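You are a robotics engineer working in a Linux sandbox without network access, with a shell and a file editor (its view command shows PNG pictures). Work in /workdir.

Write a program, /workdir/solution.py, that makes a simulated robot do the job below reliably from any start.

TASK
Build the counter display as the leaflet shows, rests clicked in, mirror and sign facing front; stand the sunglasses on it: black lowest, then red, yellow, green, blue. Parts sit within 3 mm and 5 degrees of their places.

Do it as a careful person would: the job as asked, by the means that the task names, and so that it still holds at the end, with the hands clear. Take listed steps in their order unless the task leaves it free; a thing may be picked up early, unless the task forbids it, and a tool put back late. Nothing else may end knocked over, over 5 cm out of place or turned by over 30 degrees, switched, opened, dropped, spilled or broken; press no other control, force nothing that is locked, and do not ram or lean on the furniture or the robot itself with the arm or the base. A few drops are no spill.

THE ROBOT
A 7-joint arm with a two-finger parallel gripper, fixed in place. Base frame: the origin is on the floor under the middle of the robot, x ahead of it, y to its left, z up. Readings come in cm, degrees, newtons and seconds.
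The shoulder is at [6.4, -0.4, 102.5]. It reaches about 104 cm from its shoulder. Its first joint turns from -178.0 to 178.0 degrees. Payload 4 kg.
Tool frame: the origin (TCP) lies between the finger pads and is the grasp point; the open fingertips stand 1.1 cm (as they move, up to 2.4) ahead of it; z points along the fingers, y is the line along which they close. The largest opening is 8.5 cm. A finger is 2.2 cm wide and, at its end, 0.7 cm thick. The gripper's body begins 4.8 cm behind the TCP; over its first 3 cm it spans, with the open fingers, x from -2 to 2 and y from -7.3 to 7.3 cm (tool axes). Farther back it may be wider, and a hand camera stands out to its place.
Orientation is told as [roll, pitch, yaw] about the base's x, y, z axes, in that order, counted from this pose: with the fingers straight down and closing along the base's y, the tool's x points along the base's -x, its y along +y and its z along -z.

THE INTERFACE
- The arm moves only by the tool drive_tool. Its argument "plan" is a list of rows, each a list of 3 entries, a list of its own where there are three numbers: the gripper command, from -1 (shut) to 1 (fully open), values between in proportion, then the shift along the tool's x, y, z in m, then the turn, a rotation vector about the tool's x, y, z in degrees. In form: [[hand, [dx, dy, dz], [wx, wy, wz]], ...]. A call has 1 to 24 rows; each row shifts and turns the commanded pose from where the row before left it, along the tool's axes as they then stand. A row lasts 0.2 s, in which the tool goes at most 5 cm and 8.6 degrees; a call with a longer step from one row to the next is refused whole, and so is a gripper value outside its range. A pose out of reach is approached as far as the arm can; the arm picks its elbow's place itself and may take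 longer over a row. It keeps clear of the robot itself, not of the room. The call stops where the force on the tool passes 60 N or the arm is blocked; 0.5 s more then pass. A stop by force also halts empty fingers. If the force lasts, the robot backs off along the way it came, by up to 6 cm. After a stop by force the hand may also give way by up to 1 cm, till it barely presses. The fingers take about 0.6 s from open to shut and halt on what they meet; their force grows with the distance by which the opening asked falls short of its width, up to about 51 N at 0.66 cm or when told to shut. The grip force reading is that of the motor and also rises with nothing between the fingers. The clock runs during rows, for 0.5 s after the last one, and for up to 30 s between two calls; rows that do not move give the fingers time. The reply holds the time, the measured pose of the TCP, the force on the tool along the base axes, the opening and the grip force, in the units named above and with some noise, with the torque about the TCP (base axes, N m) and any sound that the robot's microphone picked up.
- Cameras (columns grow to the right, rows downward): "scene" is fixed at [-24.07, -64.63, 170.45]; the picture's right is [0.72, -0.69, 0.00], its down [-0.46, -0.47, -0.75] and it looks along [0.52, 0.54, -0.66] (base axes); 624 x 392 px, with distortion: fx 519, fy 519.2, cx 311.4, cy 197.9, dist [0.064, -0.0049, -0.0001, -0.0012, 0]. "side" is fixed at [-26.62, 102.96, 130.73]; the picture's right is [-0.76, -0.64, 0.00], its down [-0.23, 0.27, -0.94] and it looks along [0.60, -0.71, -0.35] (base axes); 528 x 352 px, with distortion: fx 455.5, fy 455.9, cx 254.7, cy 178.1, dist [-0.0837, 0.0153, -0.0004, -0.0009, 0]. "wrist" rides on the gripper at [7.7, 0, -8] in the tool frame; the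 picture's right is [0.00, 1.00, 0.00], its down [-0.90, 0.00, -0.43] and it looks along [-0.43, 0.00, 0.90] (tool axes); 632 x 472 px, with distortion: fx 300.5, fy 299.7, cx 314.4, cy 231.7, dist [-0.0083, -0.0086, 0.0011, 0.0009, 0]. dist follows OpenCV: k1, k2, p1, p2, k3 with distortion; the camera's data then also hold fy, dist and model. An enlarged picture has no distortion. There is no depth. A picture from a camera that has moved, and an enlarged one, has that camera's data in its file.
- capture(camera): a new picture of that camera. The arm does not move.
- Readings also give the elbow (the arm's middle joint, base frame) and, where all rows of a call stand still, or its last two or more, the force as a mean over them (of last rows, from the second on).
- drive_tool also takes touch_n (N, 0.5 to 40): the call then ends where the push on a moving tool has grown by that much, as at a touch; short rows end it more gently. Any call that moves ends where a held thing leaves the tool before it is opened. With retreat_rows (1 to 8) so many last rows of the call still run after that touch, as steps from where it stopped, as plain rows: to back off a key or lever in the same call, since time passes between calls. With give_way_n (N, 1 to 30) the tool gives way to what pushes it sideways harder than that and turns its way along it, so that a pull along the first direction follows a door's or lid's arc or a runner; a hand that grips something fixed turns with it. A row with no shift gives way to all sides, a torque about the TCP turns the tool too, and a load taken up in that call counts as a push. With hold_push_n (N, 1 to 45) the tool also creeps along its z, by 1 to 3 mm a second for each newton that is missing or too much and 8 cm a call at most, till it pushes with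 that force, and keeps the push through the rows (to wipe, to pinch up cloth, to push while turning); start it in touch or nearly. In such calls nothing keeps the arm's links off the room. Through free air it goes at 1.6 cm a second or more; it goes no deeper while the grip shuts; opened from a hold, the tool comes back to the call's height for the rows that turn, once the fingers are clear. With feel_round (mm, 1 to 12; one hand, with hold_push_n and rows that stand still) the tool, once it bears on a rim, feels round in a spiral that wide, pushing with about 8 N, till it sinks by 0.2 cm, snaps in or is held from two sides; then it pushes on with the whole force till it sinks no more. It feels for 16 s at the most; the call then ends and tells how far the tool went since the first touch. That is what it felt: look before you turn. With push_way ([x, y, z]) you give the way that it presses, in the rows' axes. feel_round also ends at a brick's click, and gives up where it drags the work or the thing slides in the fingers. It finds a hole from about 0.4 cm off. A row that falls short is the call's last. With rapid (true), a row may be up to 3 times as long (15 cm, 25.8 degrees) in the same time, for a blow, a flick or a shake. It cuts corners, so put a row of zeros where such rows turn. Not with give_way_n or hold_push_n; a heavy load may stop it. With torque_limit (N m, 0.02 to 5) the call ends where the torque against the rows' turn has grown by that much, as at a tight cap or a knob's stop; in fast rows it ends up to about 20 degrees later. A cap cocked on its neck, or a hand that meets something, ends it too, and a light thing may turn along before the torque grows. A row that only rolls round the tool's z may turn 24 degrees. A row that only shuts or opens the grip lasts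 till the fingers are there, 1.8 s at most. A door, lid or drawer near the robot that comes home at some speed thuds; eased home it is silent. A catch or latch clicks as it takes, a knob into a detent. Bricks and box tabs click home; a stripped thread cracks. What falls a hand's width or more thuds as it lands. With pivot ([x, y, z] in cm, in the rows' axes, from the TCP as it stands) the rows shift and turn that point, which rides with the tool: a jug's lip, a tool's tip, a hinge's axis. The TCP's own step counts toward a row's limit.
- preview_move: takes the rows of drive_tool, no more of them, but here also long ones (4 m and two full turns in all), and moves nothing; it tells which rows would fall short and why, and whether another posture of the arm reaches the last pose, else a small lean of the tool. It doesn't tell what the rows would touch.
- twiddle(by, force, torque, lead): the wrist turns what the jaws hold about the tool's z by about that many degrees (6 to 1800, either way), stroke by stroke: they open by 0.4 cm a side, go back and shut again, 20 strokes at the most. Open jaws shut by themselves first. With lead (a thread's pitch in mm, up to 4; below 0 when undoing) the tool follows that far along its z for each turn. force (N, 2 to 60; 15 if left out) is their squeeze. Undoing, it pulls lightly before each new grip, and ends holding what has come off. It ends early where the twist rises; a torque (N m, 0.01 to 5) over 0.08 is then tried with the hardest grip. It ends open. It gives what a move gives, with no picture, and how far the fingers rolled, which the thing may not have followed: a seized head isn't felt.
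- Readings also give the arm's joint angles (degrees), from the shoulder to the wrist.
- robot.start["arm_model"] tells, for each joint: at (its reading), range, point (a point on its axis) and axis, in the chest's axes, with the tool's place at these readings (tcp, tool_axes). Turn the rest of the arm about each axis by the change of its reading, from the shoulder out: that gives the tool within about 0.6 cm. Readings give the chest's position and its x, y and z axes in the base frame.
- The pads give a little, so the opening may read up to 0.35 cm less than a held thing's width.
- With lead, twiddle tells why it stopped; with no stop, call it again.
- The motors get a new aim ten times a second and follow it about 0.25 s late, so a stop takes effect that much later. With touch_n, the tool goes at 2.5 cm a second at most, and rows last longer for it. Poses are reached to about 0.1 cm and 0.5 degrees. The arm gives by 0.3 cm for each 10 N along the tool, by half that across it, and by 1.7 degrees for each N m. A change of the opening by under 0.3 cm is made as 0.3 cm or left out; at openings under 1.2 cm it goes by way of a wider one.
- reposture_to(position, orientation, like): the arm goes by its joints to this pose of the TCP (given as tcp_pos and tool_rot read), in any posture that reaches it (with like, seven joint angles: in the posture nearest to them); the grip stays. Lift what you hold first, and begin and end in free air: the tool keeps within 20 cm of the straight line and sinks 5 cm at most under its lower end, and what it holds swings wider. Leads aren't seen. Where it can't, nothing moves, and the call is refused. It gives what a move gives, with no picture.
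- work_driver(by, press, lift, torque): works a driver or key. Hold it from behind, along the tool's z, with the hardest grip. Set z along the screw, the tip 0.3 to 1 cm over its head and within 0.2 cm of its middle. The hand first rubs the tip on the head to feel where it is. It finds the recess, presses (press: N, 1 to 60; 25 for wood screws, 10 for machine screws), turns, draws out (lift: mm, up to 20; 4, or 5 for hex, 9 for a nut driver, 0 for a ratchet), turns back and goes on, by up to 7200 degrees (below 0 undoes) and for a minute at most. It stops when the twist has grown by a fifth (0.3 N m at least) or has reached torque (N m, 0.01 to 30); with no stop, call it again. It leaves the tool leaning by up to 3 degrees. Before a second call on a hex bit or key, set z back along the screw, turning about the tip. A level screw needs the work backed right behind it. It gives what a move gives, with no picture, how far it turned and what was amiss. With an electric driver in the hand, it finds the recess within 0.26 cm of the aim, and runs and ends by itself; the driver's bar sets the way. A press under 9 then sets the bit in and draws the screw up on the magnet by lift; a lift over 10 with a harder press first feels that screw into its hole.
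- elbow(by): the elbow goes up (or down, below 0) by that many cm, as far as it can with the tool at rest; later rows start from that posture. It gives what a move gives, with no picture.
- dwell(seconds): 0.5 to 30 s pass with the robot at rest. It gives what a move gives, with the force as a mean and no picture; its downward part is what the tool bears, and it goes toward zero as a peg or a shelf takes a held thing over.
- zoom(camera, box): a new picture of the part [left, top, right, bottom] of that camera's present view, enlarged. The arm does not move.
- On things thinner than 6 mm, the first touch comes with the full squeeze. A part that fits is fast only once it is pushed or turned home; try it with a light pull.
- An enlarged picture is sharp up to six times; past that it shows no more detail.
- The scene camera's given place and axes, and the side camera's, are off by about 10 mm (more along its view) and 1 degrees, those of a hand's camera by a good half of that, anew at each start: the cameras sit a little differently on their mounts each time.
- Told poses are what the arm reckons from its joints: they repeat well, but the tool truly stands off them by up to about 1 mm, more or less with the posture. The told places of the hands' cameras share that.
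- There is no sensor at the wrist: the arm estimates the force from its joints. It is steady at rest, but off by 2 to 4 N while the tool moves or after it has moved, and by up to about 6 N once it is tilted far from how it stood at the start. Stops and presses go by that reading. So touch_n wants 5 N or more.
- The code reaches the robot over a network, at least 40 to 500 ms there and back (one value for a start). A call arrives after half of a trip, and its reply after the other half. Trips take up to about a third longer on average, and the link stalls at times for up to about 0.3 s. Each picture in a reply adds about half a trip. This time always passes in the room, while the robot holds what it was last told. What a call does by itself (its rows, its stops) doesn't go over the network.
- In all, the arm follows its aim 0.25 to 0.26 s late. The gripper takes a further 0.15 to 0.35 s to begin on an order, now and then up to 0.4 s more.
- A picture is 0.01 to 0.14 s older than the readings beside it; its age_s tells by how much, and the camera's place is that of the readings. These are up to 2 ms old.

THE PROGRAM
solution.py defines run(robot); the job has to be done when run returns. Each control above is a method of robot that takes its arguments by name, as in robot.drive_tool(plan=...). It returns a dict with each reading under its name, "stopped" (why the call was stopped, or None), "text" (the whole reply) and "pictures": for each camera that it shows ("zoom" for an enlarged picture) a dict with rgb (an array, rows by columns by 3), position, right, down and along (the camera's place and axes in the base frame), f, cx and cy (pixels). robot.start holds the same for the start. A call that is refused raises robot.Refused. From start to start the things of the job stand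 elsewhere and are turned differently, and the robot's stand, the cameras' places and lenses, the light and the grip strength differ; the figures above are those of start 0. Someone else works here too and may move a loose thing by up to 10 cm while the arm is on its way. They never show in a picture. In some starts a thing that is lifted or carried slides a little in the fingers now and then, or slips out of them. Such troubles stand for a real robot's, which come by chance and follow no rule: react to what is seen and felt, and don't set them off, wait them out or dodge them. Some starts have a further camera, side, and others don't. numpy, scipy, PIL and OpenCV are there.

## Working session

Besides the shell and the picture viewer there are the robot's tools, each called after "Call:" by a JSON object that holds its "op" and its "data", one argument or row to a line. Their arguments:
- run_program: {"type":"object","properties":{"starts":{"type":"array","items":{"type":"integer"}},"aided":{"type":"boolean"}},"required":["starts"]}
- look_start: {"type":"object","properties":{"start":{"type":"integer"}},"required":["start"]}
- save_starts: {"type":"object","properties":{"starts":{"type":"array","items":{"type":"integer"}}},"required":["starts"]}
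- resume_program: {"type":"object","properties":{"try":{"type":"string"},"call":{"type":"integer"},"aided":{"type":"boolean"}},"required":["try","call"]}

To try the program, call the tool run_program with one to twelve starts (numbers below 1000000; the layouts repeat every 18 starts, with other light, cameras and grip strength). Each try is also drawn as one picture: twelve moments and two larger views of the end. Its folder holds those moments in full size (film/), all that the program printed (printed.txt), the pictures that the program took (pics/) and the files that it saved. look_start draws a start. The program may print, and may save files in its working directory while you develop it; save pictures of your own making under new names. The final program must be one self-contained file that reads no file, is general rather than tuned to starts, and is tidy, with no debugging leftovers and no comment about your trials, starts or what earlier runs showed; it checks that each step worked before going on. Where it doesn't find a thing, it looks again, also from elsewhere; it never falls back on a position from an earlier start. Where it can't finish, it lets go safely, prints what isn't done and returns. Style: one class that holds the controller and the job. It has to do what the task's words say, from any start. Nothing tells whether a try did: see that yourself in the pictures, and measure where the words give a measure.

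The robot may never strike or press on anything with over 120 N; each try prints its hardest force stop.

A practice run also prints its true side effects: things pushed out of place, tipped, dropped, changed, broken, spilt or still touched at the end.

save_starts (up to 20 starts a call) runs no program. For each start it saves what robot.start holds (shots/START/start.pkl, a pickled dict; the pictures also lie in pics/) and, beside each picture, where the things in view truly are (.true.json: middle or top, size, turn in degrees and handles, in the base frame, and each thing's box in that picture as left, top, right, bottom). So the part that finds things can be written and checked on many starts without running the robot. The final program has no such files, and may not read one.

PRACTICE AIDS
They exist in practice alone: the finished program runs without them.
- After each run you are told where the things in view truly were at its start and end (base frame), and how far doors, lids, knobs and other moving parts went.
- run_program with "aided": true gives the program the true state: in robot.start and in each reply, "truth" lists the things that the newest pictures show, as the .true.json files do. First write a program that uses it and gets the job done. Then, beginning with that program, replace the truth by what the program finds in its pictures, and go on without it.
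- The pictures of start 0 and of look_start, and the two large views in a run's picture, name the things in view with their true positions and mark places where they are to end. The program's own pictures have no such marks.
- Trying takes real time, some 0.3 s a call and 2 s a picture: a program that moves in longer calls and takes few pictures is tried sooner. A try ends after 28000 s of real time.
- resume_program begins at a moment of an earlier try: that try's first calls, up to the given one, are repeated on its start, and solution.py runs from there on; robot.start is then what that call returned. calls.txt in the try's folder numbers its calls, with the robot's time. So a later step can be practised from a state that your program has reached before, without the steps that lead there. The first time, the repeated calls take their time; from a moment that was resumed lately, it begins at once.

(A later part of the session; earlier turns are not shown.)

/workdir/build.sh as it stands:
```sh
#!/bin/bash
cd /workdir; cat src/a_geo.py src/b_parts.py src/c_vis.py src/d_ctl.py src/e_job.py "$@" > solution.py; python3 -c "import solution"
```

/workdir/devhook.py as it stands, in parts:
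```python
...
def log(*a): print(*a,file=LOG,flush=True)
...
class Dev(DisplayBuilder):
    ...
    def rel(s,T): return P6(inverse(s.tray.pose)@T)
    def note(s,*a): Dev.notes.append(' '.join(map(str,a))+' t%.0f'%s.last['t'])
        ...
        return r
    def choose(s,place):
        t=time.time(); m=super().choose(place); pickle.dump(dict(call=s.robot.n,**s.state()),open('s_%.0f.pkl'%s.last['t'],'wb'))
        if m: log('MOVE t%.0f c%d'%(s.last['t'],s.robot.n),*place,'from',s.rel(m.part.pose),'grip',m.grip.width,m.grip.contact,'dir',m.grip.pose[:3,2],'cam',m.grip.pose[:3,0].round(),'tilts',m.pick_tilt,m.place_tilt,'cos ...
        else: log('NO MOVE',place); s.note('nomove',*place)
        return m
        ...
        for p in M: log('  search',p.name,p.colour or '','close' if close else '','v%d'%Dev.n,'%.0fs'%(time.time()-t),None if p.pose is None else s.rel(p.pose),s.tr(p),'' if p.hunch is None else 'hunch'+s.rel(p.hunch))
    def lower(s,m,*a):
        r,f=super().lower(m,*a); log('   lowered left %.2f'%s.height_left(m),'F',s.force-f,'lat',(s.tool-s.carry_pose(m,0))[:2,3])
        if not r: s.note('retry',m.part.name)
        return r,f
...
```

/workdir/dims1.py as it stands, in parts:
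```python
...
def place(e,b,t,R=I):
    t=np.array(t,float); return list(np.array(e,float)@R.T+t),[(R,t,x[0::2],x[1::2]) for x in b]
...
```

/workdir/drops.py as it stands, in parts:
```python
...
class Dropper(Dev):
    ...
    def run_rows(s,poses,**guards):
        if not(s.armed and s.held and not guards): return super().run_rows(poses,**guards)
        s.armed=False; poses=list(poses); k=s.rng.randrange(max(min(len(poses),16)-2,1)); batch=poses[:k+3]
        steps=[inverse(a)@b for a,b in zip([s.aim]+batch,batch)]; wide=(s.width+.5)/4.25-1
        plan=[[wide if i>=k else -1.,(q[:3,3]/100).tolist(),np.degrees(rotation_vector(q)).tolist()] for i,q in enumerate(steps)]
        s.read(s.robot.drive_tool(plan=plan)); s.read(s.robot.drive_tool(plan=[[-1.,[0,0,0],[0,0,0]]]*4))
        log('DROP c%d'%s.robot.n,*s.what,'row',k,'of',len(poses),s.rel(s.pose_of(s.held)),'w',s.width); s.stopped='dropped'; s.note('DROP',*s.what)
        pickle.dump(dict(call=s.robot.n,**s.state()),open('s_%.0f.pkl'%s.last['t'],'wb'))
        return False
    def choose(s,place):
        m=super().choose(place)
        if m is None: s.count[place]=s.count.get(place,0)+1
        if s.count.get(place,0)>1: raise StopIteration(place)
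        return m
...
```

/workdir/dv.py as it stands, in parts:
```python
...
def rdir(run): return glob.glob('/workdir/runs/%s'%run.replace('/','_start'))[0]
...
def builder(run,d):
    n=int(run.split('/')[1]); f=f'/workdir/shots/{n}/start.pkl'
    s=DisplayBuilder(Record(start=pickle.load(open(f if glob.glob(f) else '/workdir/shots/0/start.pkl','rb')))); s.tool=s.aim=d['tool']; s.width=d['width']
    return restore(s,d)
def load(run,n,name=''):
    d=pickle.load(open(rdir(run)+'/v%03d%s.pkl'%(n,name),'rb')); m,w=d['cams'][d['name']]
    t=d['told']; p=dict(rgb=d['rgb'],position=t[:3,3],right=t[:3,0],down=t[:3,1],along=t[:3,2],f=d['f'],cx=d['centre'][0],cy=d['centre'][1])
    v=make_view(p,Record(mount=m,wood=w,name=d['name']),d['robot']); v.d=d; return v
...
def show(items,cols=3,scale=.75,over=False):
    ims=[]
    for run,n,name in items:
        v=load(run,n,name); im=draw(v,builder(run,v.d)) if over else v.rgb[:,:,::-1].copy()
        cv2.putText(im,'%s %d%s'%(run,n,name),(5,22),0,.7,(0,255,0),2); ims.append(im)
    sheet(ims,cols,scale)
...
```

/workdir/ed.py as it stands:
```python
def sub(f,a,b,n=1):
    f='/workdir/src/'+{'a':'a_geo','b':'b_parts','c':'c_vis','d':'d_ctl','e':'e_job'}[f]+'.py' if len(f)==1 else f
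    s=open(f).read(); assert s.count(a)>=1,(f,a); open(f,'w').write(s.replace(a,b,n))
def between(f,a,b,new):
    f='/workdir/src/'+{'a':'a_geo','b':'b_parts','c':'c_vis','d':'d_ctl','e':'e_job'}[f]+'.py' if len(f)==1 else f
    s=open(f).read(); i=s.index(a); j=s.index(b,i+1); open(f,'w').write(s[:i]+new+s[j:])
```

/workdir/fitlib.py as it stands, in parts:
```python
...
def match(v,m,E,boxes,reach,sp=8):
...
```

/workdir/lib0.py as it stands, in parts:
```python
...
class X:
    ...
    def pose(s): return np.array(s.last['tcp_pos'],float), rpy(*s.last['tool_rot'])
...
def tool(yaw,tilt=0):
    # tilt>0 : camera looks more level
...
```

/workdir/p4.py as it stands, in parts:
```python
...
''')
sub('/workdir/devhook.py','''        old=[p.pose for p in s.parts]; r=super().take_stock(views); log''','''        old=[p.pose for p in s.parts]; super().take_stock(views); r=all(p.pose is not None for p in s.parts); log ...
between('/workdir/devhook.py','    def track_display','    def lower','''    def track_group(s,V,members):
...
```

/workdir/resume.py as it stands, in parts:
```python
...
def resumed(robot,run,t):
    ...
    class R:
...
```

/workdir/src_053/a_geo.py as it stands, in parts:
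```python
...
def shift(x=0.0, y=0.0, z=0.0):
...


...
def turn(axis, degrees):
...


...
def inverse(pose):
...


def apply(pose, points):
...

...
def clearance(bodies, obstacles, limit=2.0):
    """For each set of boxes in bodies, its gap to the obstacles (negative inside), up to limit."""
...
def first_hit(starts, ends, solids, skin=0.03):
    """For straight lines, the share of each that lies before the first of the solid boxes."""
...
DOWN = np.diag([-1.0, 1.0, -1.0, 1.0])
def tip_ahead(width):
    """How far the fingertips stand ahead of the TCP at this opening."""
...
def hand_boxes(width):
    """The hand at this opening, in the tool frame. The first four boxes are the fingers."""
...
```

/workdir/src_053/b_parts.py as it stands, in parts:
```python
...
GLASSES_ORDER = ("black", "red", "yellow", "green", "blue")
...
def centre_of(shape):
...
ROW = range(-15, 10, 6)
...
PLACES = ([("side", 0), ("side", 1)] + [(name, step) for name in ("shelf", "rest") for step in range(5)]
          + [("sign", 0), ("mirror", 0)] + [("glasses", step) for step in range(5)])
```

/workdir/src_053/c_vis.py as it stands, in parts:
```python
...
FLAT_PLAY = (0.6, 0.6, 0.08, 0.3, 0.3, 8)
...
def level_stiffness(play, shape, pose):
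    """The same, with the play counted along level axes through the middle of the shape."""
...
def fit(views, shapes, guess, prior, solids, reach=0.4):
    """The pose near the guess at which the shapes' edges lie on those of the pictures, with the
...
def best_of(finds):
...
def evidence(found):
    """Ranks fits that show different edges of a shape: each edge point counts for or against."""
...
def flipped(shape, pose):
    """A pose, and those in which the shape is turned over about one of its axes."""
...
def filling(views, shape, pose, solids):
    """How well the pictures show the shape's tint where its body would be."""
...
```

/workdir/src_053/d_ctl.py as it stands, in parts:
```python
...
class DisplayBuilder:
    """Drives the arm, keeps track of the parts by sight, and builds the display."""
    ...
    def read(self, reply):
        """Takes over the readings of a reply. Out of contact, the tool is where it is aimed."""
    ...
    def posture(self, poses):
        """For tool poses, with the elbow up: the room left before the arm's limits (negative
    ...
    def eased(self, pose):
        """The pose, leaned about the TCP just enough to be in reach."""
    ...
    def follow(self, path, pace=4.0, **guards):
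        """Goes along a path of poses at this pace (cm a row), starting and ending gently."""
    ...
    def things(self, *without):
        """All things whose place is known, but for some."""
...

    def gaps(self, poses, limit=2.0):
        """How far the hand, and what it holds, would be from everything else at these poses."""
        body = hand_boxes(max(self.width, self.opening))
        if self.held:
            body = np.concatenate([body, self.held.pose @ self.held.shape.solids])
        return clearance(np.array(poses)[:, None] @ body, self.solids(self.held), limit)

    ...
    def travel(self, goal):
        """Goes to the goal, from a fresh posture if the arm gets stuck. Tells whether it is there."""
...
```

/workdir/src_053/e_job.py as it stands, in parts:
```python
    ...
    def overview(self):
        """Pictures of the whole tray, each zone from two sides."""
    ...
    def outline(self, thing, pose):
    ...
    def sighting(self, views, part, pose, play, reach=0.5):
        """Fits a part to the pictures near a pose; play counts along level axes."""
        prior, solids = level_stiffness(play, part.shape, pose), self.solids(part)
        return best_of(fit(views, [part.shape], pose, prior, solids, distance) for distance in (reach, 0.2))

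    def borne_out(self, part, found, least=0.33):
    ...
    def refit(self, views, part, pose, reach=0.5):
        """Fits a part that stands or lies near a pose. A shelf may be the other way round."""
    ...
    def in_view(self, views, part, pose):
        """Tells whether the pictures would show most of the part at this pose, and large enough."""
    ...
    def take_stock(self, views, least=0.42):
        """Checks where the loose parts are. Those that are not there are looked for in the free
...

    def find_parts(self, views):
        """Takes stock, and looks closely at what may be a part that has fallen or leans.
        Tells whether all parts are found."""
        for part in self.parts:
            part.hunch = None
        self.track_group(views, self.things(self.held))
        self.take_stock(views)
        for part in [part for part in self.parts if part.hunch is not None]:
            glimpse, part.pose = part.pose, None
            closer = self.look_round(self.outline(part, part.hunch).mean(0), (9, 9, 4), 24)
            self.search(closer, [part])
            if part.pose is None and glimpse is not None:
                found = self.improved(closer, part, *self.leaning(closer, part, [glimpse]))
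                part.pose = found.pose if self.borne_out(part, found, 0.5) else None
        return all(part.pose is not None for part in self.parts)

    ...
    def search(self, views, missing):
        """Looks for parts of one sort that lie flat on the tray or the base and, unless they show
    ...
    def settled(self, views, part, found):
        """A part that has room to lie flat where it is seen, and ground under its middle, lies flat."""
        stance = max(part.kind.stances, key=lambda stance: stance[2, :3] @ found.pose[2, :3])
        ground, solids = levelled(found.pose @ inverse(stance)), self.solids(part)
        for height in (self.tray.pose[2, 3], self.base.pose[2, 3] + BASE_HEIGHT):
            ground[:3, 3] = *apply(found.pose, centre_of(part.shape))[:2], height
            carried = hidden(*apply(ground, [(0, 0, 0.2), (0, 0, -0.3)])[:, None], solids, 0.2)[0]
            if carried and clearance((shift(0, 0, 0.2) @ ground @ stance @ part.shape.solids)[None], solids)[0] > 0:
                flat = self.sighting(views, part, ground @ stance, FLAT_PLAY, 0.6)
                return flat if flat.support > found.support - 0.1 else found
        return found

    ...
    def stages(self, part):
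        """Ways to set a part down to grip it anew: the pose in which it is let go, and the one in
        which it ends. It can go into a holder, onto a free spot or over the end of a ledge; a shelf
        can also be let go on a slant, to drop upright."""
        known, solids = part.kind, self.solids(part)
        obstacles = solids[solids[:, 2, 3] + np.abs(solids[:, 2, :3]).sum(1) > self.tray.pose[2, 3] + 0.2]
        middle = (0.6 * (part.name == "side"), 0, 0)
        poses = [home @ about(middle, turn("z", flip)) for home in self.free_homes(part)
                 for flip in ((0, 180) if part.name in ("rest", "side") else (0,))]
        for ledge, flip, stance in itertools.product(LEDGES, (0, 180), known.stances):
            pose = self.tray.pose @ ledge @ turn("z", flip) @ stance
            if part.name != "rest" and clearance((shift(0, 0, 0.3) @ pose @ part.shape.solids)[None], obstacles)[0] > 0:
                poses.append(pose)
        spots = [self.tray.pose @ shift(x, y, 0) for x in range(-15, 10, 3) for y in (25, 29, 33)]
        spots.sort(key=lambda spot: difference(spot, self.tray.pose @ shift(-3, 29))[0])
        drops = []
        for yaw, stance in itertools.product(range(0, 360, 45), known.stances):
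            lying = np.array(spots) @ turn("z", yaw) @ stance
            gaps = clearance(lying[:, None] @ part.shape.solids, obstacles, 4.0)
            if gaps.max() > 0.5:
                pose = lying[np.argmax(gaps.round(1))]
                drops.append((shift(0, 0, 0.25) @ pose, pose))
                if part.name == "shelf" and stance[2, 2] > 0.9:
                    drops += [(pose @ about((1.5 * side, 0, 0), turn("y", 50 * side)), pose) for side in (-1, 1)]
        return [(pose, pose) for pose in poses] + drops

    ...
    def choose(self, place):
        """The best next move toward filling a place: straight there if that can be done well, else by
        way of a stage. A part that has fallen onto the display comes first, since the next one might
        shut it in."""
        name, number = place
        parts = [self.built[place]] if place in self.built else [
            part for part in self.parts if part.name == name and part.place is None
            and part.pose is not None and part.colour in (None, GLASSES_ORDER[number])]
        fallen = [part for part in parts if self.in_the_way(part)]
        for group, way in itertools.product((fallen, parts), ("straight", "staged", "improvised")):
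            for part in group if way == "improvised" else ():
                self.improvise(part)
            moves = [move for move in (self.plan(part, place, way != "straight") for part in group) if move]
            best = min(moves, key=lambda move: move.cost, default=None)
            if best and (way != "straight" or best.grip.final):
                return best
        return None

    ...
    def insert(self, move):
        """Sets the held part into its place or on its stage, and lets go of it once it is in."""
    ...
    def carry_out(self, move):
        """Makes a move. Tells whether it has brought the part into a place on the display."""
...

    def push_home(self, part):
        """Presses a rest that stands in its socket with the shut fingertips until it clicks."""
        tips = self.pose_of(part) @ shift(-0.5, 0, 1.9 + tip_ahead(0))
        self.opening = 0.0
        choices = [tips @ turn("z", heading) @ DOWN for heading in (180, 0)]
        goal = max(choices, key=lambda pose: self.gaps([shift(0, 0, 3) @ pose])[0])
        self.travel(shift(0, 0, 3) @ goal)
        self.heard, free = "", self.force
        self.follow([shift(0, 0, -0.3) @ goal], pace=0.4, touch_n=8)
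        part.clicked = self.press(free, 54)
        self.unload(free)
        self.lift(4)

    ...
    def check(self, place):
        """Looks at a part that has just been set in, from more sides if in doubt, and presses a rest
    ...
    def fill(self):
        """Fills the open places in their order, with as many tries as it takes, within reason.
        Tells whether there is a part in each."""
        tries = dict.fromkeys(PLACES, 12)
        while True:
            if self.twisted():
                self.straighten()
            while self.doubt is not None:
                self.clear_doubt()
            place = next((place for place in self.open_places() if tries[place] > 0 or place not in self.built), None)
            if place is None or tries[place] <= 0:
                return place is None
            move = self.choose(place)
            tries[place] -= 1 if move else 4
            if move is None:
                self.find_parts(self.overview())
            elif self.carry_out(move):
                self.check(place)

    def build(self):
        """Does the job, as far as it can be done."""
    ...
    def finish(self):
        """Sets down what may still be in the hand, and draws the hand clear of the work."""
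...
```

```bash
cd /workdir && export OMP_NUM_THREADS=1 && cat > t45.py <<'E'
exec(open('dv.py').read())
import re
low=float(sys.argv[1])
def sighting(self, views, part, pose, play, reach=0.5):
    prior, solids = level_stiffness(play, part.shape, pose), shift(0,0,-low)@self.solids(part)
    return best_of(fit(views, [part.shape], pose, prior, solids, distance) for distance in (reach, 0.2))
DisplayBuilder.sighting=sighting
for run in ('042/46','042/47','042/48','054/61','054/67','054/69','054/78'):
    out=[]
    for blk in open(rdir(run)+'/log.txt').read().split('MOVE')[1:]:
        m=re.match(r' t(\d+) \S+ shelf (\d) from \[(\S+) (\S+)',blk)
        if not m or 'seated' not in blk: continue
        ns=[int(x) for x in re.findall(r'   v(\d+) t',blk)]
        row=[]
        for n in (ns[0],ns[1],ns[4]):
            v=load(run,n); s=builder(run,v.d)
            if n==ns[4]:
                if ('shelf',int(m[2])) not in s.built: continue
                p=s.built['shelf',int(m[2])]
            else: p=min((q for q in s.parts if q.name=='shelf' and q.pose is not None),key=lambda q:np.linalg.norm((inverse(s.tray.pose)@q.pose)[:2,3]-(float(m[3]),float(m[4]))))
            F=[s.sighting([v],p,g,(0.4,0.4,0.08,0.5,.5,3),.5) for g in flipped(p.shape,p.pose)[:2]]
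            row.append('%.0f-%.0f'%(evidence(F[0]),evidence(F[1])))
        out.append(' '.join(row))
    print(run,' | '.join(out))
E
(python3 t45.py 0 > v/o1.txt 2>&1 &  python3 t45.py 0.12 > v/o2.txt 2>&1; wait); cat v/o1.txt; echo; cat v/o2.txt
```

```text
042/46 181-111 168-103 195-145 | 216-129 180-95 193-131 | 205-122 176-98 186-127 | 211-140 186-110 190-117 | 192-146 170-130 192-141
042/47 195-118 173-92 209-149 | 223-139 166-85 206-143 | 212-125 182-91 200-136 | 207-159 166-118 208-147 | 220-130 181-83 | 219-130 173-76 204-127
042/48 201-132 186-131 203-176 | 210-133 196-108 196-148 | 206-126 171-92 199-128 | 200-127 188-110 209-147 | 161-103 159-88 197-128
054/61 204-142 206-136 205-156 | 220-135 222-114 210-141 | 216-130 213-119 200-138 | 218-141 212-116 210-132 | 222-164 222-144 184-123
054/67 205-118 227-93 194-133 | 206-118 224-91 172-122 | 220-145 224-131 215-156 | 228-137 222-113 182-119 | 208-126 222-123 193-127
054/69 207-129 212-115 188-131 | 212-128 218-107 197-136 | 201-136 214-129 193-150 | 205-130 214-113 198-124 | 197-131 211-130 191-130
054/78 212-137 214-115 195-127 | 216-132 210-106 196-130 | 206-140 240-132 193-141 | 199-134 210-126 197-136 | 218-145 212-129 184-127

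042/46 181-111 168-103 195-145 | 216-129 180-95 193-131 | 205-122 176-98 186-127 | 211-140 186-110 190-117 | 192-146 170-130 192-141
042/47 195-118 173-92 209-149 | 223-139 166-85 206-143 | 212-125 182-91 200-136 | 207-159 166-118 208-147 | 220-130 181-83 | 219-130 173-76 204-127
042/48 201-132 186-131 203-176 | 210-133 196-108 196-148 | 206-126 171-92 199-128 | 200-127 188-110 209-147 | 161-103 159-88 197-128
054/61 204-142 206-136 205-156 | 220-135 222-114 210-141 | 216-130 213-119 200-138 | 218-141 212-116 210-132 | 222-164 222-144 184-123
054/67 205-118 227-93 194-133 | 206-118 224-91 172-122 | 220-145 224-131 215-156 | 228-137 222-113 182-119 | 208-126 222-123 193-127
054/69 207-129 212-115 188-131 | 212-128 218-107 197-136 | 201-136 214-129 193-150 | 205-130 214-113 198-124 | 197-131 211-130 191-130
054/78 212-137 214-115 195-127 | 216-132 210-106 196-130 | 216-152 240-132 193-141 | 199-134 210-126 197-136 | 218-145 227-129 184-127
```

```bash
cd /workdir && export OMP_NUM_THREADS=1 && cat > v/edit.py <<'E'
import sys; sys.path.insert(0,'/workdir')
from ed import *
sub('e','''        """Fits a part to the pictures near a pose; play counts along level axes."""
        prior, solids = level_stiffness(play, part.shape, pose), self.solids(part)
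''','''        """Fits a part to the pictures near a pose; play counts along level axes. The ground is taken
        to be a little lower, so that it never hides the edges that rest on it."""
        prior, solids = level_stiffness(play, part.shape, pose), shift(0, 0, -0.12) @ self.solids(part)
''')
sub('e','''                flat = self.sighting(views, part, ground @ stance, FLAT_PLAY, 0.6)
''','''                flat = max((self.sighting(views, part, ground @ turn("z", flip) @ stance, FLAT_PLAY, 0.6)
                            for flip in (0, 180)), key=evidence)
''')
sub('e','''    def find_parts(self, views):
''','''    def reconsider(self, views, part):
        """Looks afresh for a part that could not be taken. The old find stands only if it shows
        well and no clearly better one turns up."""
        old = self.refit(views, part, part.pose)
        part.last, part.pose = part.pose, None
        self.search(views, [part])
        gain = 0 if part.pose is None else evidence(self.refit(views, part, part.pose)) - evidence(old)
        if self.borne_out(part, old, 0.5) and gain < 0.05 * old.count:
            part.pose, part.hunch = old.pose, None

    def find_parts(self, views):
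''')
sub('e','''        self.take_stock(views)
        for part in [part for part in self.parts if part.hunch''','''        self.take_stock(views)
        for part in self.things(self.tray, self.base):
            if part.failed and part.place is None and self.in_view(views, part, part.pose):
                self.reconsider(views, part)
        for part in [part for part in self.parts if part.hunch''')
E
python3 v/edit.py; (python3 t43.py 054/67 1 2 3 > v/o1.txt 2>&1 &  python3 t43.py 054/67 4 5 6 > v/o2.txt 2>&1; wait); cat v/o1.txt v/o2.txt
```

```text
   adopt [8.54 27.93 -0.12 | -0.0 -0.1 -0.1] 0.81/0.81 440 ev 360
   adopt [2.49 27.93 -0.07 | -0.0 -0.0 -0.1] 0.78/0.77 440 ev 339
   adopt [-4.40 24.73 -0.04 | -0.0 0.0 2.8] 0.76/0.64 397 ev 272
   adopt [-15.50 27.94 -0.05 | 0.0 0.0 0.0] 0.72/0.70 372 ev 249
   adopt [-9.54 27.94 -0.03 | -0.0 0.0 0.1] 0.67/0.58 404 ev 227
054/67 1 15s
   adopt [8.56 27.91 -0.14 | -0.0 -0.1 -0.1] 0.80/0.80 440 ev 354
   adopt [2.51 27.91 -0.09 | -0.0 -0.0 -0.1] 0.78/0.76 439 ev 334
   adopt [-4.39 24.72 -0.06 | -0.0 0.0 2.8] 0.76/0.63 397 ev 268
   adopt [-15.50 27.94 -0.07 | 0.0 0.0 0.0] 0.72/0.69 372 ev 245
   adopt [-9.54 27.93 -0.05 | -0.0 0.0 0.0] 0.66/0.57 404 ev 222
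054/67 2 16s
   adopt [8.53 27.97 -0.01 | 0.0 -0.1 -0.0] 0.84/0.83 441 ev 377
   adopt [2.50 27.97 0.04 | -0.0 -0.0 -0.1] 0.78/0.76 440 ev 335
   adopt [-4.37 24.78 0.03 | 0.0 0.0 2.8] 0.76/0.64 397 ev 270
   adopt [-15.44 27.97 0.03 | -0.0 0.0 0.0] 0.69/0.66 374 ev 230
   adopt [-9.56 27.97 0.15 | -0.2 14.2 0.1] 0.63/0.55 439 ev 223
054/67 3 30s
   adopt [8.45 27.99 0.05 | 0.0 -0.1 -0.0] 0.84/0.83 443 ev 379
   adopt [2.44 28.00 0.09 | -0.0 0.0 -0.1] 0.77/0.74 440 ev 325
   adopt [-4.42 24.81 0.07 | 0.0 0.0 2.8] 0.75/0.65 397 ev 269
   adopt [-15.48 28.01 0.10 | 0.0 -0.0 -0.0] 0.72/0.70 374 ev 251
   adopt [-9.52 27.99 0.24 | -0.8 0.1 0.1] 0.65/0.55 406 ev 216
054/67 4 27s
   adopt [8.53 27.98 0.02 | 0.0 -0.1 -0.0] 0.84/0.84 441 ev 378
   adopt [2.50 27.98 0.07 | -0.0 -0.0 -0.1] 0.78/0.75 440 ev 331
   adopt [-4.37 24.79 0.05 | 0.0 0.0 2.8] 0.75/0.63 397 ev 265
   adopt [-15.45 27.99 0.06 | 0.0 0.0 0.0] 0.70/0.68 374 ev 241
   adopt [-9.64 27.98 0.32 | -0.1 22.5 0.1] 0.61/0.57 437 ev 216
054/67 5 30s
   adopt [8.59 27.93 -0.09 | -0.0 -0.1 -0.1] 0.81/0.81 440 ev 359
   adopt [2.52 27.93 -0.03 | -0.1 -0.0 -0.1] 0.79/0.77 438 ev 337
   adopt [-4.38 24.74 -0.02 | -0.0 0.0 2.7] 0.76/0.63 397 ev 268
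   adopt [-15.50 27.96 -0.03 | 0.0 0.0 0.0] 0.71/0.70 372 ev 245
   adopt [-9.53 27.95 -0.01 | -0.0 0.0 0.0] 0.66/0.58 404 ev 224
054/67 6 20s
```

```bash
cd /workdir && export OMP_NUM_THREADS=1 && cat > v/edit.py <<'E'
import sys; sys.path.insert(0,'/workdir')
from ed import *
between('e','    def reconsider(','    def find_parts(','''    def reconsider(self, views, part):
        """Looks afresh for a part that could not be taken. The old find stands only if its edges
        or its tint show well and no clearly better one turns up."""
        old = self.refit(views, part, part.pose)
        part.last, part.pose = part.pose, None
        shown = old.support + 0.3 * filling(views, part.shape, old.pose, self.solids())
        self.search(views, [part])
        gain = 0 if part.pose is None else evidence(self.refit(views, part, part.pose)) - evidence(old)
        if shown > 0.55 and gain < 0.05 * old.count:
            part.pose, part.hunch = old.pose, None

''')
sub('e','''        known, solids = part.kind, self.solids(part)
        obstacles = solids[solids[:, 2, 3] + np.abs(solids[:, 2, :3]).sum(1) > self.tray.pose[2, 3] + 0.2]
''','''        known, obstacles = part.kind, self.standing(self.tray.pose[2, 3], part)
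''')
sub('d','''    def gaps(self''','''    def standing(self, level, *without):
        """The solids that rise above this level."""
        solids = self.solids(*without)
        return solids[solids[:, 2, 3] + np.abs(solids[:, 2, :3]).sum(1) > level + 0.2]

    def gaps(self''')
between('e','    def choose(','        fallen = [','''    def candidates(self, place):
        """The parts that might go to this place."""
        name, number = place
        return [self.built[place]] if place in self.built else [
            part for part in self.parts if part.name == name and part.place is None
            and part.pose is not None and part.colour in (None, GLASSES_ORDER[number])]

    def choose(self, place):
        """The best next move toward filling a place: straight there if that can be done well, else by
        way of a stage. A part that has fallen onto the display comes first, since the next one might
        shut it in."""
        parts = self.candidates(place)
''')
sub('e','''    def push_home(self''','''    def way_out(self, part):
        """The shift along the ground that gives a lying part the most room without running into anything."""
        body, middle = part.pose @ part.shape.solids, apply(part.pose, centre_of(part.shape))
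        obstacles = self.standing(self.outline(part, part.pose)[:, 2].min() + 0.1, part)
        best = clearance(body[None], obstacles, 3.0)[0] + 0.2, None
        for heading, distance in itertools.product(range(0, 360, 15), (2, 4, 6, 9)):
            way = distance * turn("z", heading)[:3, 0]
            gaps = clearance(np.array([shift(*share * way) @ body for share in np.linspace(0, 1, 19)]), obstacles, 3.0)
            on_tray = (np.abs(apply(inverse(self.tray.pose), middle + way)[:2]) < (14, 35)).all()
            if on_tray and gaps.min() > min(gaps[0], 0.1) - 0.03 and gaps[-1] - distance / 20 > best[0]:
                best = gaps[-1] - distance / 20, way
        return best[1]

    def drag(self, part):
        """Slides a part that can't be gripped where it lies into the open, under the shut
        fingertips. Tells whether there was a way to."""
        way, above = self.way_out(part), apply(part.pose, centre_of(part.shape)) + (0, 0, 10)
        depth = first_hit(above, above[None] - (0, 0, 1), part.pose @ part.shape.solids)[0]
        if way is None or part.place or not np.isfinite(depth):
            return False
        tips = shift(*above) @ shift(0, 0, -depth)
        poses = np.array([tips @ turn("y", -lean) @ turn("z", heading) @ DOWN @ shift(0, 0, -tip_ahead(0))
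                          for lean in (0, 8, 16, 24, 32) for heading in (180, 90, 270)])
        body, obstacles = hand_boxes(0), self.standing(tips[2, 3] - 0.3, part)
        merit = np.min([np.minimum(self.posture(ends)[0], clearance(ends[:, None] @ body, obstacles, 0.8))
                        for ends in (poses, shift(*way) @ poses)], axis=0)
        if merit.max() < 0.1:
            return False
        goal, self.opening, self.doubt = poses[np.argmax(merit.round(1))], 0.0, tips[:3, 3] + way
        if self.travel(self.eased(shift(0, 0, 3) @ goal)):
            self.follow([shift(0, 0, -0.3) @ goal], pace=0.4, touch_n=6)
            if abs(self.tool[2, 3] - goal[2, 3]) < 0.8:
                self.follow([shift(*way) @ self.aim], pace=0.5, hold_push_n=7, push_way=(-self.aim[2, :3]).tolist())
        return True

    def push_home(self''')
sub('e','''            tries[place] -= 1 if move else 4
            if move is None:
                self.find_parts(self.overview())
            elif self.carry_out(move):
                self.check(place)
''','''            tries[place] -= 1 if move else 3
            if move is None:
                if not any(self.drag(part) for part in self.candidates(place)):
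                    self.find_parts(self.overview())
            elif self.carry_out(move):
                self.check(place)
''')
E
python3 v/edit.py; ls runs/054_start69/s_*; cat > mkr.sh <<'E'
#!/bin/bash
# mkr.sh RUN T NAME NUM : resume from a state, fill one place
cat > e1.py <<EOT
@guarded
def run(robot):
    s=resumed(robot,'$1',$2)
    PLACES[:]=[p for p in PLACES if p in s.built or p==('$3',$4)]
    print(s.fill())
    s.finish()
EOT
./build.sh devhook.py resume.py e1.py; rm -f log.txt moves.txt
E
chmod +x mkr.sh; python3 - <<'E'
from ed import *
sub('/workdir/devhook.py','''    def lower(s,m,*a):''','''    def drag(s,p):
        w=s.way_out(p); n=s.robot.n; r=super().drag(p); log('DRAG',p.name,r,w,'calls',n,s.robot.n); s.note('drag',p.name,r); return r
    def reconsider(s,V,p):
        a=p.pose; super().reconsider(V,p); log('  reconsider',p.name,s.rel(a),None if p.pose is None else s.rel(p.pose))
    def lower(s,m,*a):''')
E
./mkr.sh 054/69 675 sign 0
```

```text
runs/054_start69/s_114.pkl
runs/054_start69/s_141.pkl
runs/054_start69/s_179.pkl
runs/054_start69/s_207.pkl
runs/054_start69/s_238.pkl
runs/054_start69/s_268.pkl
runs/054_start69/s_299.pkl
runs/054_start69/s_330.pkl
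runs/054_start69/s_384.pkl
runs/054_start69/s_420.pkl
runs/054_start69/s_502.pkl
runs/054_start69/s_544.pkl
runs/054_start69/s_605.pkl
runs/054_start69/s_649.pkl
runs/054_start69/s_675.pkl
runs/054_start69/s_686.pkl
runs/054_start69/s_704.pkl
runs/054_start69/s_722.pkl
runs/054_start69/s_739.pkl
runs/054_start69/s_757.pkl
runs/054_start69/s_768.pkl
runs/054_start69/s_786.pkl
runs/054_start69/s_804.pkl
runs/054_start69/s_821.pkl
runs/054_start69/s_839.pkl
runs/054_start69/s_84.pkl
```

Call:
{"op": "resume_program", "data": {
  "try": "054_start69",
  "call": 419
}}

```text
start 69: the program ran to its end; ended at 825 s after 77 calls; force stops 0; side effects: none; picture: runs/057_start69/film.png
truly, at the start (base frame, cm): stepped side middle [55.1, 26.2, 84.3], turned -90.0 degrees; stepped side middle [55.1, -1.2, 84.3], turned -90.0 degrees; display shelf middle [39.8, 40.5, 75.6], turned -90.0 degrees; black display sunglasses middle [58.1, -12.7, 77.3], turned -90.0 degrees; display shelf middle [45.8, 40.5, 75.6], turned -90.0 degrees; red display sunglasses middle [40.1, -12.7, 77.3], turned -90.0 degrees; display shelf middle [51.8, 40.5, 75.6], turned -90.0 degrees; yellow display sunglasses middle [64.1, -12.7, 77.3], turned -90.0 degrees; display shelf middle [57.8, 40.5, 75.6], turned -90.0 degrees; green display sunglasses middle [46.1, -12.7, 77.3], turned -90.0 degrees; display shelf middle [63.8, 40.5, 75.6], turned -90.0 degrees; blue display sunglasses middle [52.1, -12.7, 77.3], turned -90.0 degrees; display mirror middle [69.8, -16.0, 80.5], turned -90.0 degrees; name sign middle [69.8, 40.5, 76.7], turned -90.0 degrees; nose rest middle [40.3, -25.5, 77.6], turned -90.0 degrees; nose rest middle [45.1, -23.2, 75.9], turned -49.0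 degrees
truly, at the end (base frame, cm): stepped side middle [56.2, 20.7, 84.7], turned -90.0 degrees; stepped side middle [56.2, 4.3, 84.7], turned -90.0 degrees; display shelf middle [45.7, 12.6, 78.8], turned -90.0 degrees; black display sunglasses middle [58.2, -12.7, 77.3], turned -90.0 degrees; display shelf middle [64.8, 12.6, 90.0], turned -90.0 degrees; red display sunglasses middle [40.2, -12.7, 77.3], turned -90.0 degrees; display shelf middle [50.4, 12.5, 81.6], turned -90.0 degrees; yellow display sunglasses middle [64.2, -12.7, 77.3], turned -90.0 degrees; display shelf middle [60.1, 12.6, 87.2], turned -90.0 degrees; green display sunglasses middle [46.2, -12.7, 77.3], turned -90.0 degrees; display shelf middle [55.3, 12.6, 84.4], turned -90.0 degrees; blue display sunglasses middle [52.2, -12.7, 77.3], turned -90.0 degrees; display mirror middle [69.8, -16.0, 80.5], turned -90.0 degrees; name sign middle [42.1, 12.6, 77.1], turned -90.0 degrees; nose rest middle [45.6, 12.6, 80.8], turned -89.0 degrees; nose rest middle [60.0, 12.6, 89.2], turned -90.0 degrees
True
notes nopick sign t678 | nomove sign 0 t686 | drag sign True t710 real 179
```

```bash
cd /workdir; grep -v "^   v\|far " runs/057_start69/log.txt | cut -c1-210; grep -B3 -A2 hold_push runs/057_start69/moves.txt | head -20
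```

```text
MOVE t675 c419 sign 0 from [14.45 27.98 0.04 | 0.0 -0.2 -0.3] grip 0.3 [ 0.   -2.34  2.67] dir [ 0.    0.21 -0.98] cam [-0. -1. -0.] tilts 9.0 0 cost 11.7 
   seen sign False 0.10/0.04 132 [-0.35 0.00 -0.00 | -0.0 -0.2 0.3] 
   picked False w 2.27 F [-0.7  1.8  1.1]
   TRAY True 0.75 856 [-0.02 0.09 0.05 | 0.0 0.0 -0.0]
STOCK True 3 v4
  search sign   v4 3s [9.57 28.54 0.13 | -99.0 90.0 -96.2]  
  reconsider sign [14.36 28.03 0.06 | 0.0 -0.3 -0.3] [9.57 28.54 0.13 | -99.0 90.0 -96.2]
NO MOVE ('sign', 0)
DRAG sign True [-3.46  2.    0.  ] calls 428 431
   TRAY True 0.66 2175 [-0.02 -0.06 0.07 | 0.0 0.0 0.1]
  stock not sign False 0.15/0.01 341 [0.01 -0.06 -0.31 | 0.2 -0.1 -0.0] 
  stock not sign False 0.21/0.09 234 [-0.06 -0.08 0.00 | 0.0 -0.0 0.1] 
  search sign   v7 3s [6.44 30.56 0.04 | 169.8 90.0 172.6]  
STOCK True 3 v7
  stock sign  [6.44 30.56 0.04 | 169.8 90.0 172.6] 
MOVE t718 c438 sign 0 from [6.44 30.56 0.04 | 169.8 90.0 172.6] grip 3.4 [0.09 0.   1.7 ] dir [ 0.95  0.32 -0.  ] cam [ 0. -1. -0.] tilts 0 0 cost 62.0 stage [-15.11 34.30 0.15 | 130.0 90.0 0.0]
   seen sign True 0.84/0.81 186 [0.03 0.11 -0.05 | 0.1 -0.0 -0.0] 
   seen sign True 0.84/0.82 191 [0.00 0.01 -0.00 | 0.1 0.0 0.1] 
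   picked True w 3.38 F [ 0.8 -0.8 -1.3]
   held True 0.73/0.65 0.74/0.62 293  [-0.05 0.07 -0.03 | -0.1 -0.2 -0.2] 
   held True 0.70/0.49 0.71/0.50 311  [-0.01 0.04 -0.02 | 0.1 -0.1 0.1] 
   lowered left -0.05 F [-0.5 -1.4  3.2] lat [-0.06  0.01]
   TRAY True 0.71 2792 [-0.06 -0.07 -0.11 | 0.0 0.0 -0.1]
STOCK True 3 v14
MOVE t774 c467 sign 0 from [-15.20 34.33 0.15 | -24.2 89.6 -154.1] grip 0.3 [ 0.   -6.53  2.75] dir [ 0.    0.5  -0.87] cam [0. 1. 1.] tilts 0 0 cost 43.5 
   seen sign True 0.84/0.73 213 [-0.00 -0.06 -0.08 | -0.1 -0.0 0.0] 
   picked True w 0.29 F [0.5 5.4 1.7]
   disp True 0.74 1082 [-0.00 0.03 -0.06 | 0.0 0.0 0.3]
   held True 0.77/0.72 0.78/0.71 335  [0.06 -0.10 -0.16 | -1.4 0.0 0.0] 
   disp True 0.70 1105 [-0.02 -0.02 -0.03 | 0.0 0.0 0.1]
   held True 0.75/0.70 0.76/0.71 365  [-0.05 -0.02 -0.01 | -0.2 0.2 0.1] 
   lowered left -0.10 F [0.4 0.4 2.2] lat [0.02 0.02]
   disp True 0.67 1200 [0.04 0.01 0.00 | 0.0 0.0 0.0]
   seated True 0.80/0.76 289 [0.02 0.03 -0.04 | 0.1 0.1 -0.1] 
427 drive_ 7 t686.0 [54.65, 51.93, 91.32] [-40.1, 27.0, 89.6] F [-1.5, 4.1, 3.4] w 2.27 
429 drive_ 16 t704.3 [66.26, 41.19, 80.53] [-0.2, 8.0, -179.9] F [-1.9, 1.2, 0.3] w 0.0 
430 drive_ 10 touch_n t707.1 [66.46, 41.12, 77.7] [0.1, 7.7, -179.9] F [-0.7, 2.2, 3.0] w 0.0 stopped in row 10: the force on the tool changed b
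431 drive_ 9 hold_push_n push_way t709.5 [63.17, 43.15, 77.68] [0.0, 8.1, -180.0] F [1.2, 0.5, 6.6] w 0.0 
432 drive_ 4 t710.9 [62.95, 43.16, 82.26] [0.0, 8.1, -179.9] F [-1.1, 2.7, -0.5] w 0.0 
433 drive_ 8 t713.2 [57.56, 34.27, 98.52] [-22.1, 4.2, 178.0] F [-0.2, 1.3, 0.2] w 0.0 
```

```bash
cd /workdir && grep -H "MOVE.*\(mirror\|sign\)" runs/054_start{61,67,78}/log.txt | cut -c1-200; python3 - <<'E'
from ed import *
sub('/workdir/drops.py','k=s.rng.randrange(max(min(len(poses),16)-2,1));','k=s.rng.randrange(max(min(len(poses),16)-2,1)); k=getattr(s,"row",k);')
E
cat > mkk.sh <<'E'
#!/bin/bash
# mkk.sh RUN T ROW NAME... : resume, and let go of each named part once at that row of its way
R=$1; T=$2; S=$3; shift 3
cat > e1.py <<EOT
@guarded
def run(robot):
    s=resumed(robot,'$R',$T); s.__class__=Dropper; s.rng=random.Random(0); s.row=$S; s.armed=False; s.count={}
    s.todo={p for p in PLACES if p not in s.built and p[0] in '$*'}
    PLACES[:]=[p for p in PLACES if p in s.built or p in s.todo]
    print(s.fill())
    s.finish()
EOT
./build.sh devhook.py drops.py resume.py e1.py; rm -f log.txt moves.txt
E
chmod +x mkk.sh; sed -i 's/if s.count.get(place,0)>1: raise/if s.count.get(place,0)>2: raise/' drops.py; ./mkk.sh 054/78 $(grep "MOVE.*sign" runs/054_start78/log.txt | sed 's/MOVE t\([0-9]*\).*/\1/') 2 sign mirror; cat e1.py
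```

```text
runs/054_start61/log.txt:MOVE t627 c358 sign 0 from [14.51 28.05 0.10 | 0.0 0.0 0.0] grip 0.3 [ 0.   -5.    2.65] dir [ 0.  0. -1.] cam [-0. -1.  0.] tilts 9.0 0 cost 13.4 
runs/054_start61/log.txt:MOVE t665 c382 mirror 0 from [14.55 -28.50 0.10 | 0.0 0.0 0.1] grip 0.3 [ 0.   -3.   10.25] dir [ 0.  0. -1.] cam [-0. -1.  0.] tilts 0 0 cost 0.8 
runs/054_start67/log.txt:MOVE t636 c374 sign 0 from [14.58 27.98 0.11 | 0.0 -0.6 -0.1] grip 0.3 [ 0.   -2.38  3.02] dir [ 0.    0.31 -0.95] cam [0. 1. 0.] tilts 9.0 0 cost 13.8 
runs/054_start67/log.txt:MOVE t672 c396 mirror 0 from [14.57 -28.52 0.09 | 0.0 -0.3 -0.0] grip 0.3 [ 0.   -3.44 10.39] dir [ 0.   -0.59 -0.81] cam [-0. -1.  1.] tilts 4 15 cost 14.2 
runs/054_start78/log.txt:MOVE t596 c406 sign 0 from [14.52 27.95 0.13 | 0.0 -0.3 0.1] grip 0.3 [ 0.   -2.34  3.03] dir [ 0.    0.41 -0.91] cam [0. 1. 0.] tilts 11.0 0 cost 18.3 
runs/054_start78/log.txt:MOVE t630 c433 mirror 0 from [14.54 -28.54 0.10 | -0.0 -0.1 0.1] grip 0.3 [ 0.    0.31 10.31] dir [ 0.    0.41 -0.91] cam [0. 1. 0.] tilts 2 6 cost 3.6 
@guarded
def run(robot):
    s=resumed(robot,'054/78',596); s.__class__=Dropper; s.rng=random.Random(0); s.row=2; s.armed=False; s.count={}
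    s.todo={p for p in PLACES if p not in s.built and p[0] in 'sign mirror'}
    PLACES[:]=[p for p in PLACES if p in s.built or p in s.todo]
    print(s.fill())
    s.finish()
```

Call:
{"op": "resume_program", "data": {
  "try": "054_start78",
  "call": 406
}}

```text
start 78: the program ran to its end; ended at 1061 s after 137 calls; force stops 0; side effects: none; picture: runs/058_start78/film.png
truly, at the start (base frame, cm): stepped side middle [60.1, 36.2, 84.3], turned -90.0 degrees; stepped side middle [60.1, 8.8, 84.3], turned -90.0 degrees; display shelf middle [44.8, 50.5, 75.6], turned -90.0 degrees; black display sunglasses middle [63.1, -2.7, 77.3], turned -90.0 degrees; display shelf middle [50.8, 50.5, 75.6], turned -90.0 degrees; red display sunglasses middle [45.1, -2.7, 77.3], turned -90.0 degrees; display shelf middle [56.8, 50.5, 75.6], turned -90.0 degrees; yellow display sunglasses middle [69.1, -2.7, 77.3], turned -90.0 degrees; display shelf middle [62.8, 50.5, 75.6], turned -90.0 degrees; green display sunglasses middle [51.1, -2.7, 77.3], turned -90.0 degrees; display shelf middle [68.8, 50.5, 75.6], turned -90.0 degrees; blue display sunglasses middle [57.1, -2.7, 77.3], turned -90.0 degrees; display mirror middle [74.8, -6.0, 80.5], turned -90.0 degrees; name sign middle [74.8, 50.5, 76.7], turned -90.0 degrees; nose rest middle [45.3, -15.5, 77.6], turned -90.0 degrees; nose rest middle [51.3, -15.5, 77.6], turned -90.0 degrees
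truly, at the end (base frame, cm): stepped side middle [61.2, 30.8, 84.7], turned -90.0 degrees; stepped side middle [61.2, 14.4, 84.7], turned -90.0 degrees; display shelf middle [69.9, 22.6, 90.0], turned -90.0 degrees; black display sunglasses middle [63.2, -2.7, 77.3], turned -90.0 degrees; display shelf middle [65.1, 22.6, 87.2], turned -90.0 degrees; red display sunglasses middle [45.2, -2.7, 77.3], turned -90.0 degrees; display shelf middle [50.7, 22.6, 78.8], turned -90.0 degrees; yellow display sunglasses middle [67.6, -2.6, 75.9], turned -89.0 degrees; display shelf middle [55.4, 22.6, 81.6], turned -90.0 degrees; green display sunglasses middle [51.2, -2.7, 77.3], turned -90.0 degrees; display shelf middle [60.2, 22.6, 84.4], turned -90.0 degrees; blue display sunglasses middle [57.2, -2.7, 77.3], turned -90.0 degrees; display mirror middle [73.5, -12.0, 78.0], turned -89.0 degrees; name sign middle [47.1, 22.6, 77.1], turned -90.0 degrees; nose rest middle [50.6, 22.6, 80.8], turned -90.0 degrees; nose rest middle [55.3, 22.6, 83.6], turned -90.0 degrees
True
notes DROP sign 0 | DROP mirror 0 | drag mirror True | drag mirror False | GAVE UP mirror 0 real 755
```

```bash
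cd /workdir && grep -v "^   v\|far " runs/058_start78/log.txt | cut -c1-210; export OMP_NUM_THREADS=1; python3 - <<'E'
exec(open('dv.py').read())
import re
t=open(rdir('058/78')+'/log.txt').read()
n=int(re.search(r'DROP c\d+ mirror.*\n(?:.*\n)*?   v(\d+)',t)[1])
last=int(re.findall(r'   v(\d+) t',t)[-1])
show([('058/78',k,'') for k in (n,n+1,n+2,n+3,n+4,n+5)],3,.75,True)
E
```

```text
MOVE t597 c406 sign 0 from [14.52 27.95 0.13 | 0.0 -0.3 0.1] grip 0.3 [ 0.   -2.34  3.03] dir [ 0.    0.41 -0.91] cam [0. 1. 0.] tilts 11.0 0 cost 18.3 
   seen sign True 0.88/0.86 137 [0.04 -0.01 -0.01 | -0.0 -0.2 -0.1] 
   picked True w 0.29 F [ 1.5  1.8 -0.2]
DROP c414 sign 0 row 2 of 19 [7.62 26.45 14.19 | -0.1 -10.8 -0.3] w 0.0
   TRAY True 0.73 1661 [0.01 -0.05 -0.03 | 0.0 0.0 -0.0]
  stock not sign False 0.30/0.06 223 [0.09 0.06 0.01 | -0.0 -0.0 0.0] 
  search sign   v4 6s [10.96 28.04 0.14 | 0.1 -0.6 1.4]  
STOCK True 3 v4
  stock sign  [10.96 28.04 0.14 | 0.1 -0.6 1.4] 
MOVE t622 c422 sign 0 from [10.96 28.04 0.14 | 0.1 -0.6 1.4] grip 0.3 [ 0.   -2.3   3.05] dir [ 0.    0.5  -0.87] cam [0. 1. 0.] tilts 3.0 0 cost 9.5 
   seen sign True 0.83/0.74 192 [0.04 -0.02 -0.01 | -0.0 0.2 -0.0] 
   seen sign True 0.87/0.81 191 [0.09 -0.00 -0.01 | -0.0 -1.2 0.1] 
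   picked True w 0.29 F [0.5 0.8 0.4]
   disp True 0.80 950 [-0.03 0.11 0.01 | 0.0 0.0 0.2]
   held True 0.77/0.72 0.77/0.71 271  [0.13 -0.06 -0.04 | -0.3 -0.3 -0.3] 
   disp True 0.77 993 [0.01 0.01 -0.01 | 0.0 0.0 0.1]
   held True 0.78/0.72 0.78/0.74 289  [0.02 0.02 0.02 | 0.2 0.1 0.1] 
   lowered left 0.02 F [-1.4 -0.9  0.8] lat [0.03 0.04]
   disp True 0.70 1160 [0.06 0.04 -0.06 | 0.0 0.0 -0.1]
   seated True 0.80/0.78 282 [-0.01 0.04 -0.00 | 0.1 -0.2 -0.2] 
MOVE t656 c448 mirror 0 from [14.54 -28.54 0.10 | -0.0 -0.1 0.1] grip 0.3 [ 0.    0.31 10.31] dir [ 0.    0.41 -0.91] cam [0. 1. 0.] tilts 2 6 cost 3.6 
   seen mirror True 0.85/0.48 145 [0.28 -0.00 -0.00 | -0.0 -1.4 -0.1] 
   picked True w 0.29 F [1.2 1.9 1. ]
DROP c458 mirror 0 row 2 of 14 [16.37 -28.73 18.74 | -0.8 -10.9 0.2] w 0.0
   TRAY True 0.26 4480 [0.15 -0.02 -0.07 | 0.0 0.0 -0.2]
  stock not glasses False 0.03/0.00 746 [0.05 -0.09 0.00 | 0.0 0.2 -0.3] 
  stock not mirror False 0.28/0.05 356 [-0.02 -0.04 0.01 | 0.1 -0.2 0.5] 
  stock not glasses False 0.03/0.00 736 [0.04 -0.13 0.00 | 0.0 0.1 -0.1] 
  search mirror   v13 27s None  hunch[7.75 -44.50 4.18 | 105.7 -66.1 116.0]
  search glasses yellow  v13 40s None  hunch[9.32 -18.01 3.08 | 137.3 -59.8 -153.8]
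STOCK False 3 v13
  stock mirror  None 
  stock glasses yellow None 
  search mirror  close v16 47s None  hunch[4.13 -48.91 13.63 | 91.5 25.5 98.6]
  search glasses yellow close v19 37s None  hunch[2.97 -18.22 -0.72 | -51.9 -57.3 162.9]
   TRAY True 0.62 14577 [-0.15 -0.05 0.05 | 0.0 0.0 0.2]
  stock not mirror False 0.21/0.04 494 [-0.01 -0.10 0.01 | 0.1 -0.1 0.3] 
  stock not glasses False 0.02/0.00 1174 [0.10 -0.10 0.01 | 0.0 0.1 -0.3] 
  search mirror   v25 65s None  hunch[22.96 -23.59 -1.84 | 10.3 -75.6 -24.6]
  search glasses yellow  v25 73s None  hunch[4.35 -16.37 0.29 | -123.3 -60.4 -163.1]
STOCK False 9 v25
  stock mirror  None 
  stock glasses yellow None 
  search mirror  close v28 23s [14.49 -30.14 3.59 | 55.8 -81.1 -55.1]  hunch[14.49 -30.14 3.59 | 55.8 -81.1 -55.1]
  search glasses yellow close v31 34s [9.62 -24.88 1.70 | -165.9 -76.8 167.3]  hunch[9.62 -24.88 1.70 | -165.9 -76.8 167.3]
NO MOVE ('mirror', 0)
DRAG mirror True [ 4.24 -4.24  0.  ] calls 508 513
   TRAY True 0.33 3045 [0.02 0.03 0.03 | 0.0 0.0 -0.0]
  stock not mirror False 0.12/0.03 628 [-0.02 0.06 0.11 | 1.0 0.3 -0.0] 
  stock not mirror False 0.08/0.04 413 [-0.04 -0.08 0.01 | 0.1 -0.2 -3.2] 
  search mirror   v34 20s [18.64 -34.44 3.05 | 90.4 -81.1 -89.9]  hunch[18.64 -34.44 3.05 | 90.4 -81.1 -89.9]
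STOCK True 3 v34
  stock mirror  [18.64 -34.44 3.05 | 90.4 -81.1 -89.9] 
  search mirror  close v37 7s [18.63 -34.45 3.08 | 89.5 -81.0 -89.0]  hunch[18.64 -34.44 3.05 | 90.4 -81.1 -89.9]
NO MOVE ('mirror', 0)
DRAG mirror False None calls 529 529
   TRAY True 0.72 11165 [-0.04 -0.04 -0.00 | 0.0 0.0 -0.0]
STOCK True 6 v43
NO MOVE ('mirror', 0)
GAVE UP mirror 0
```

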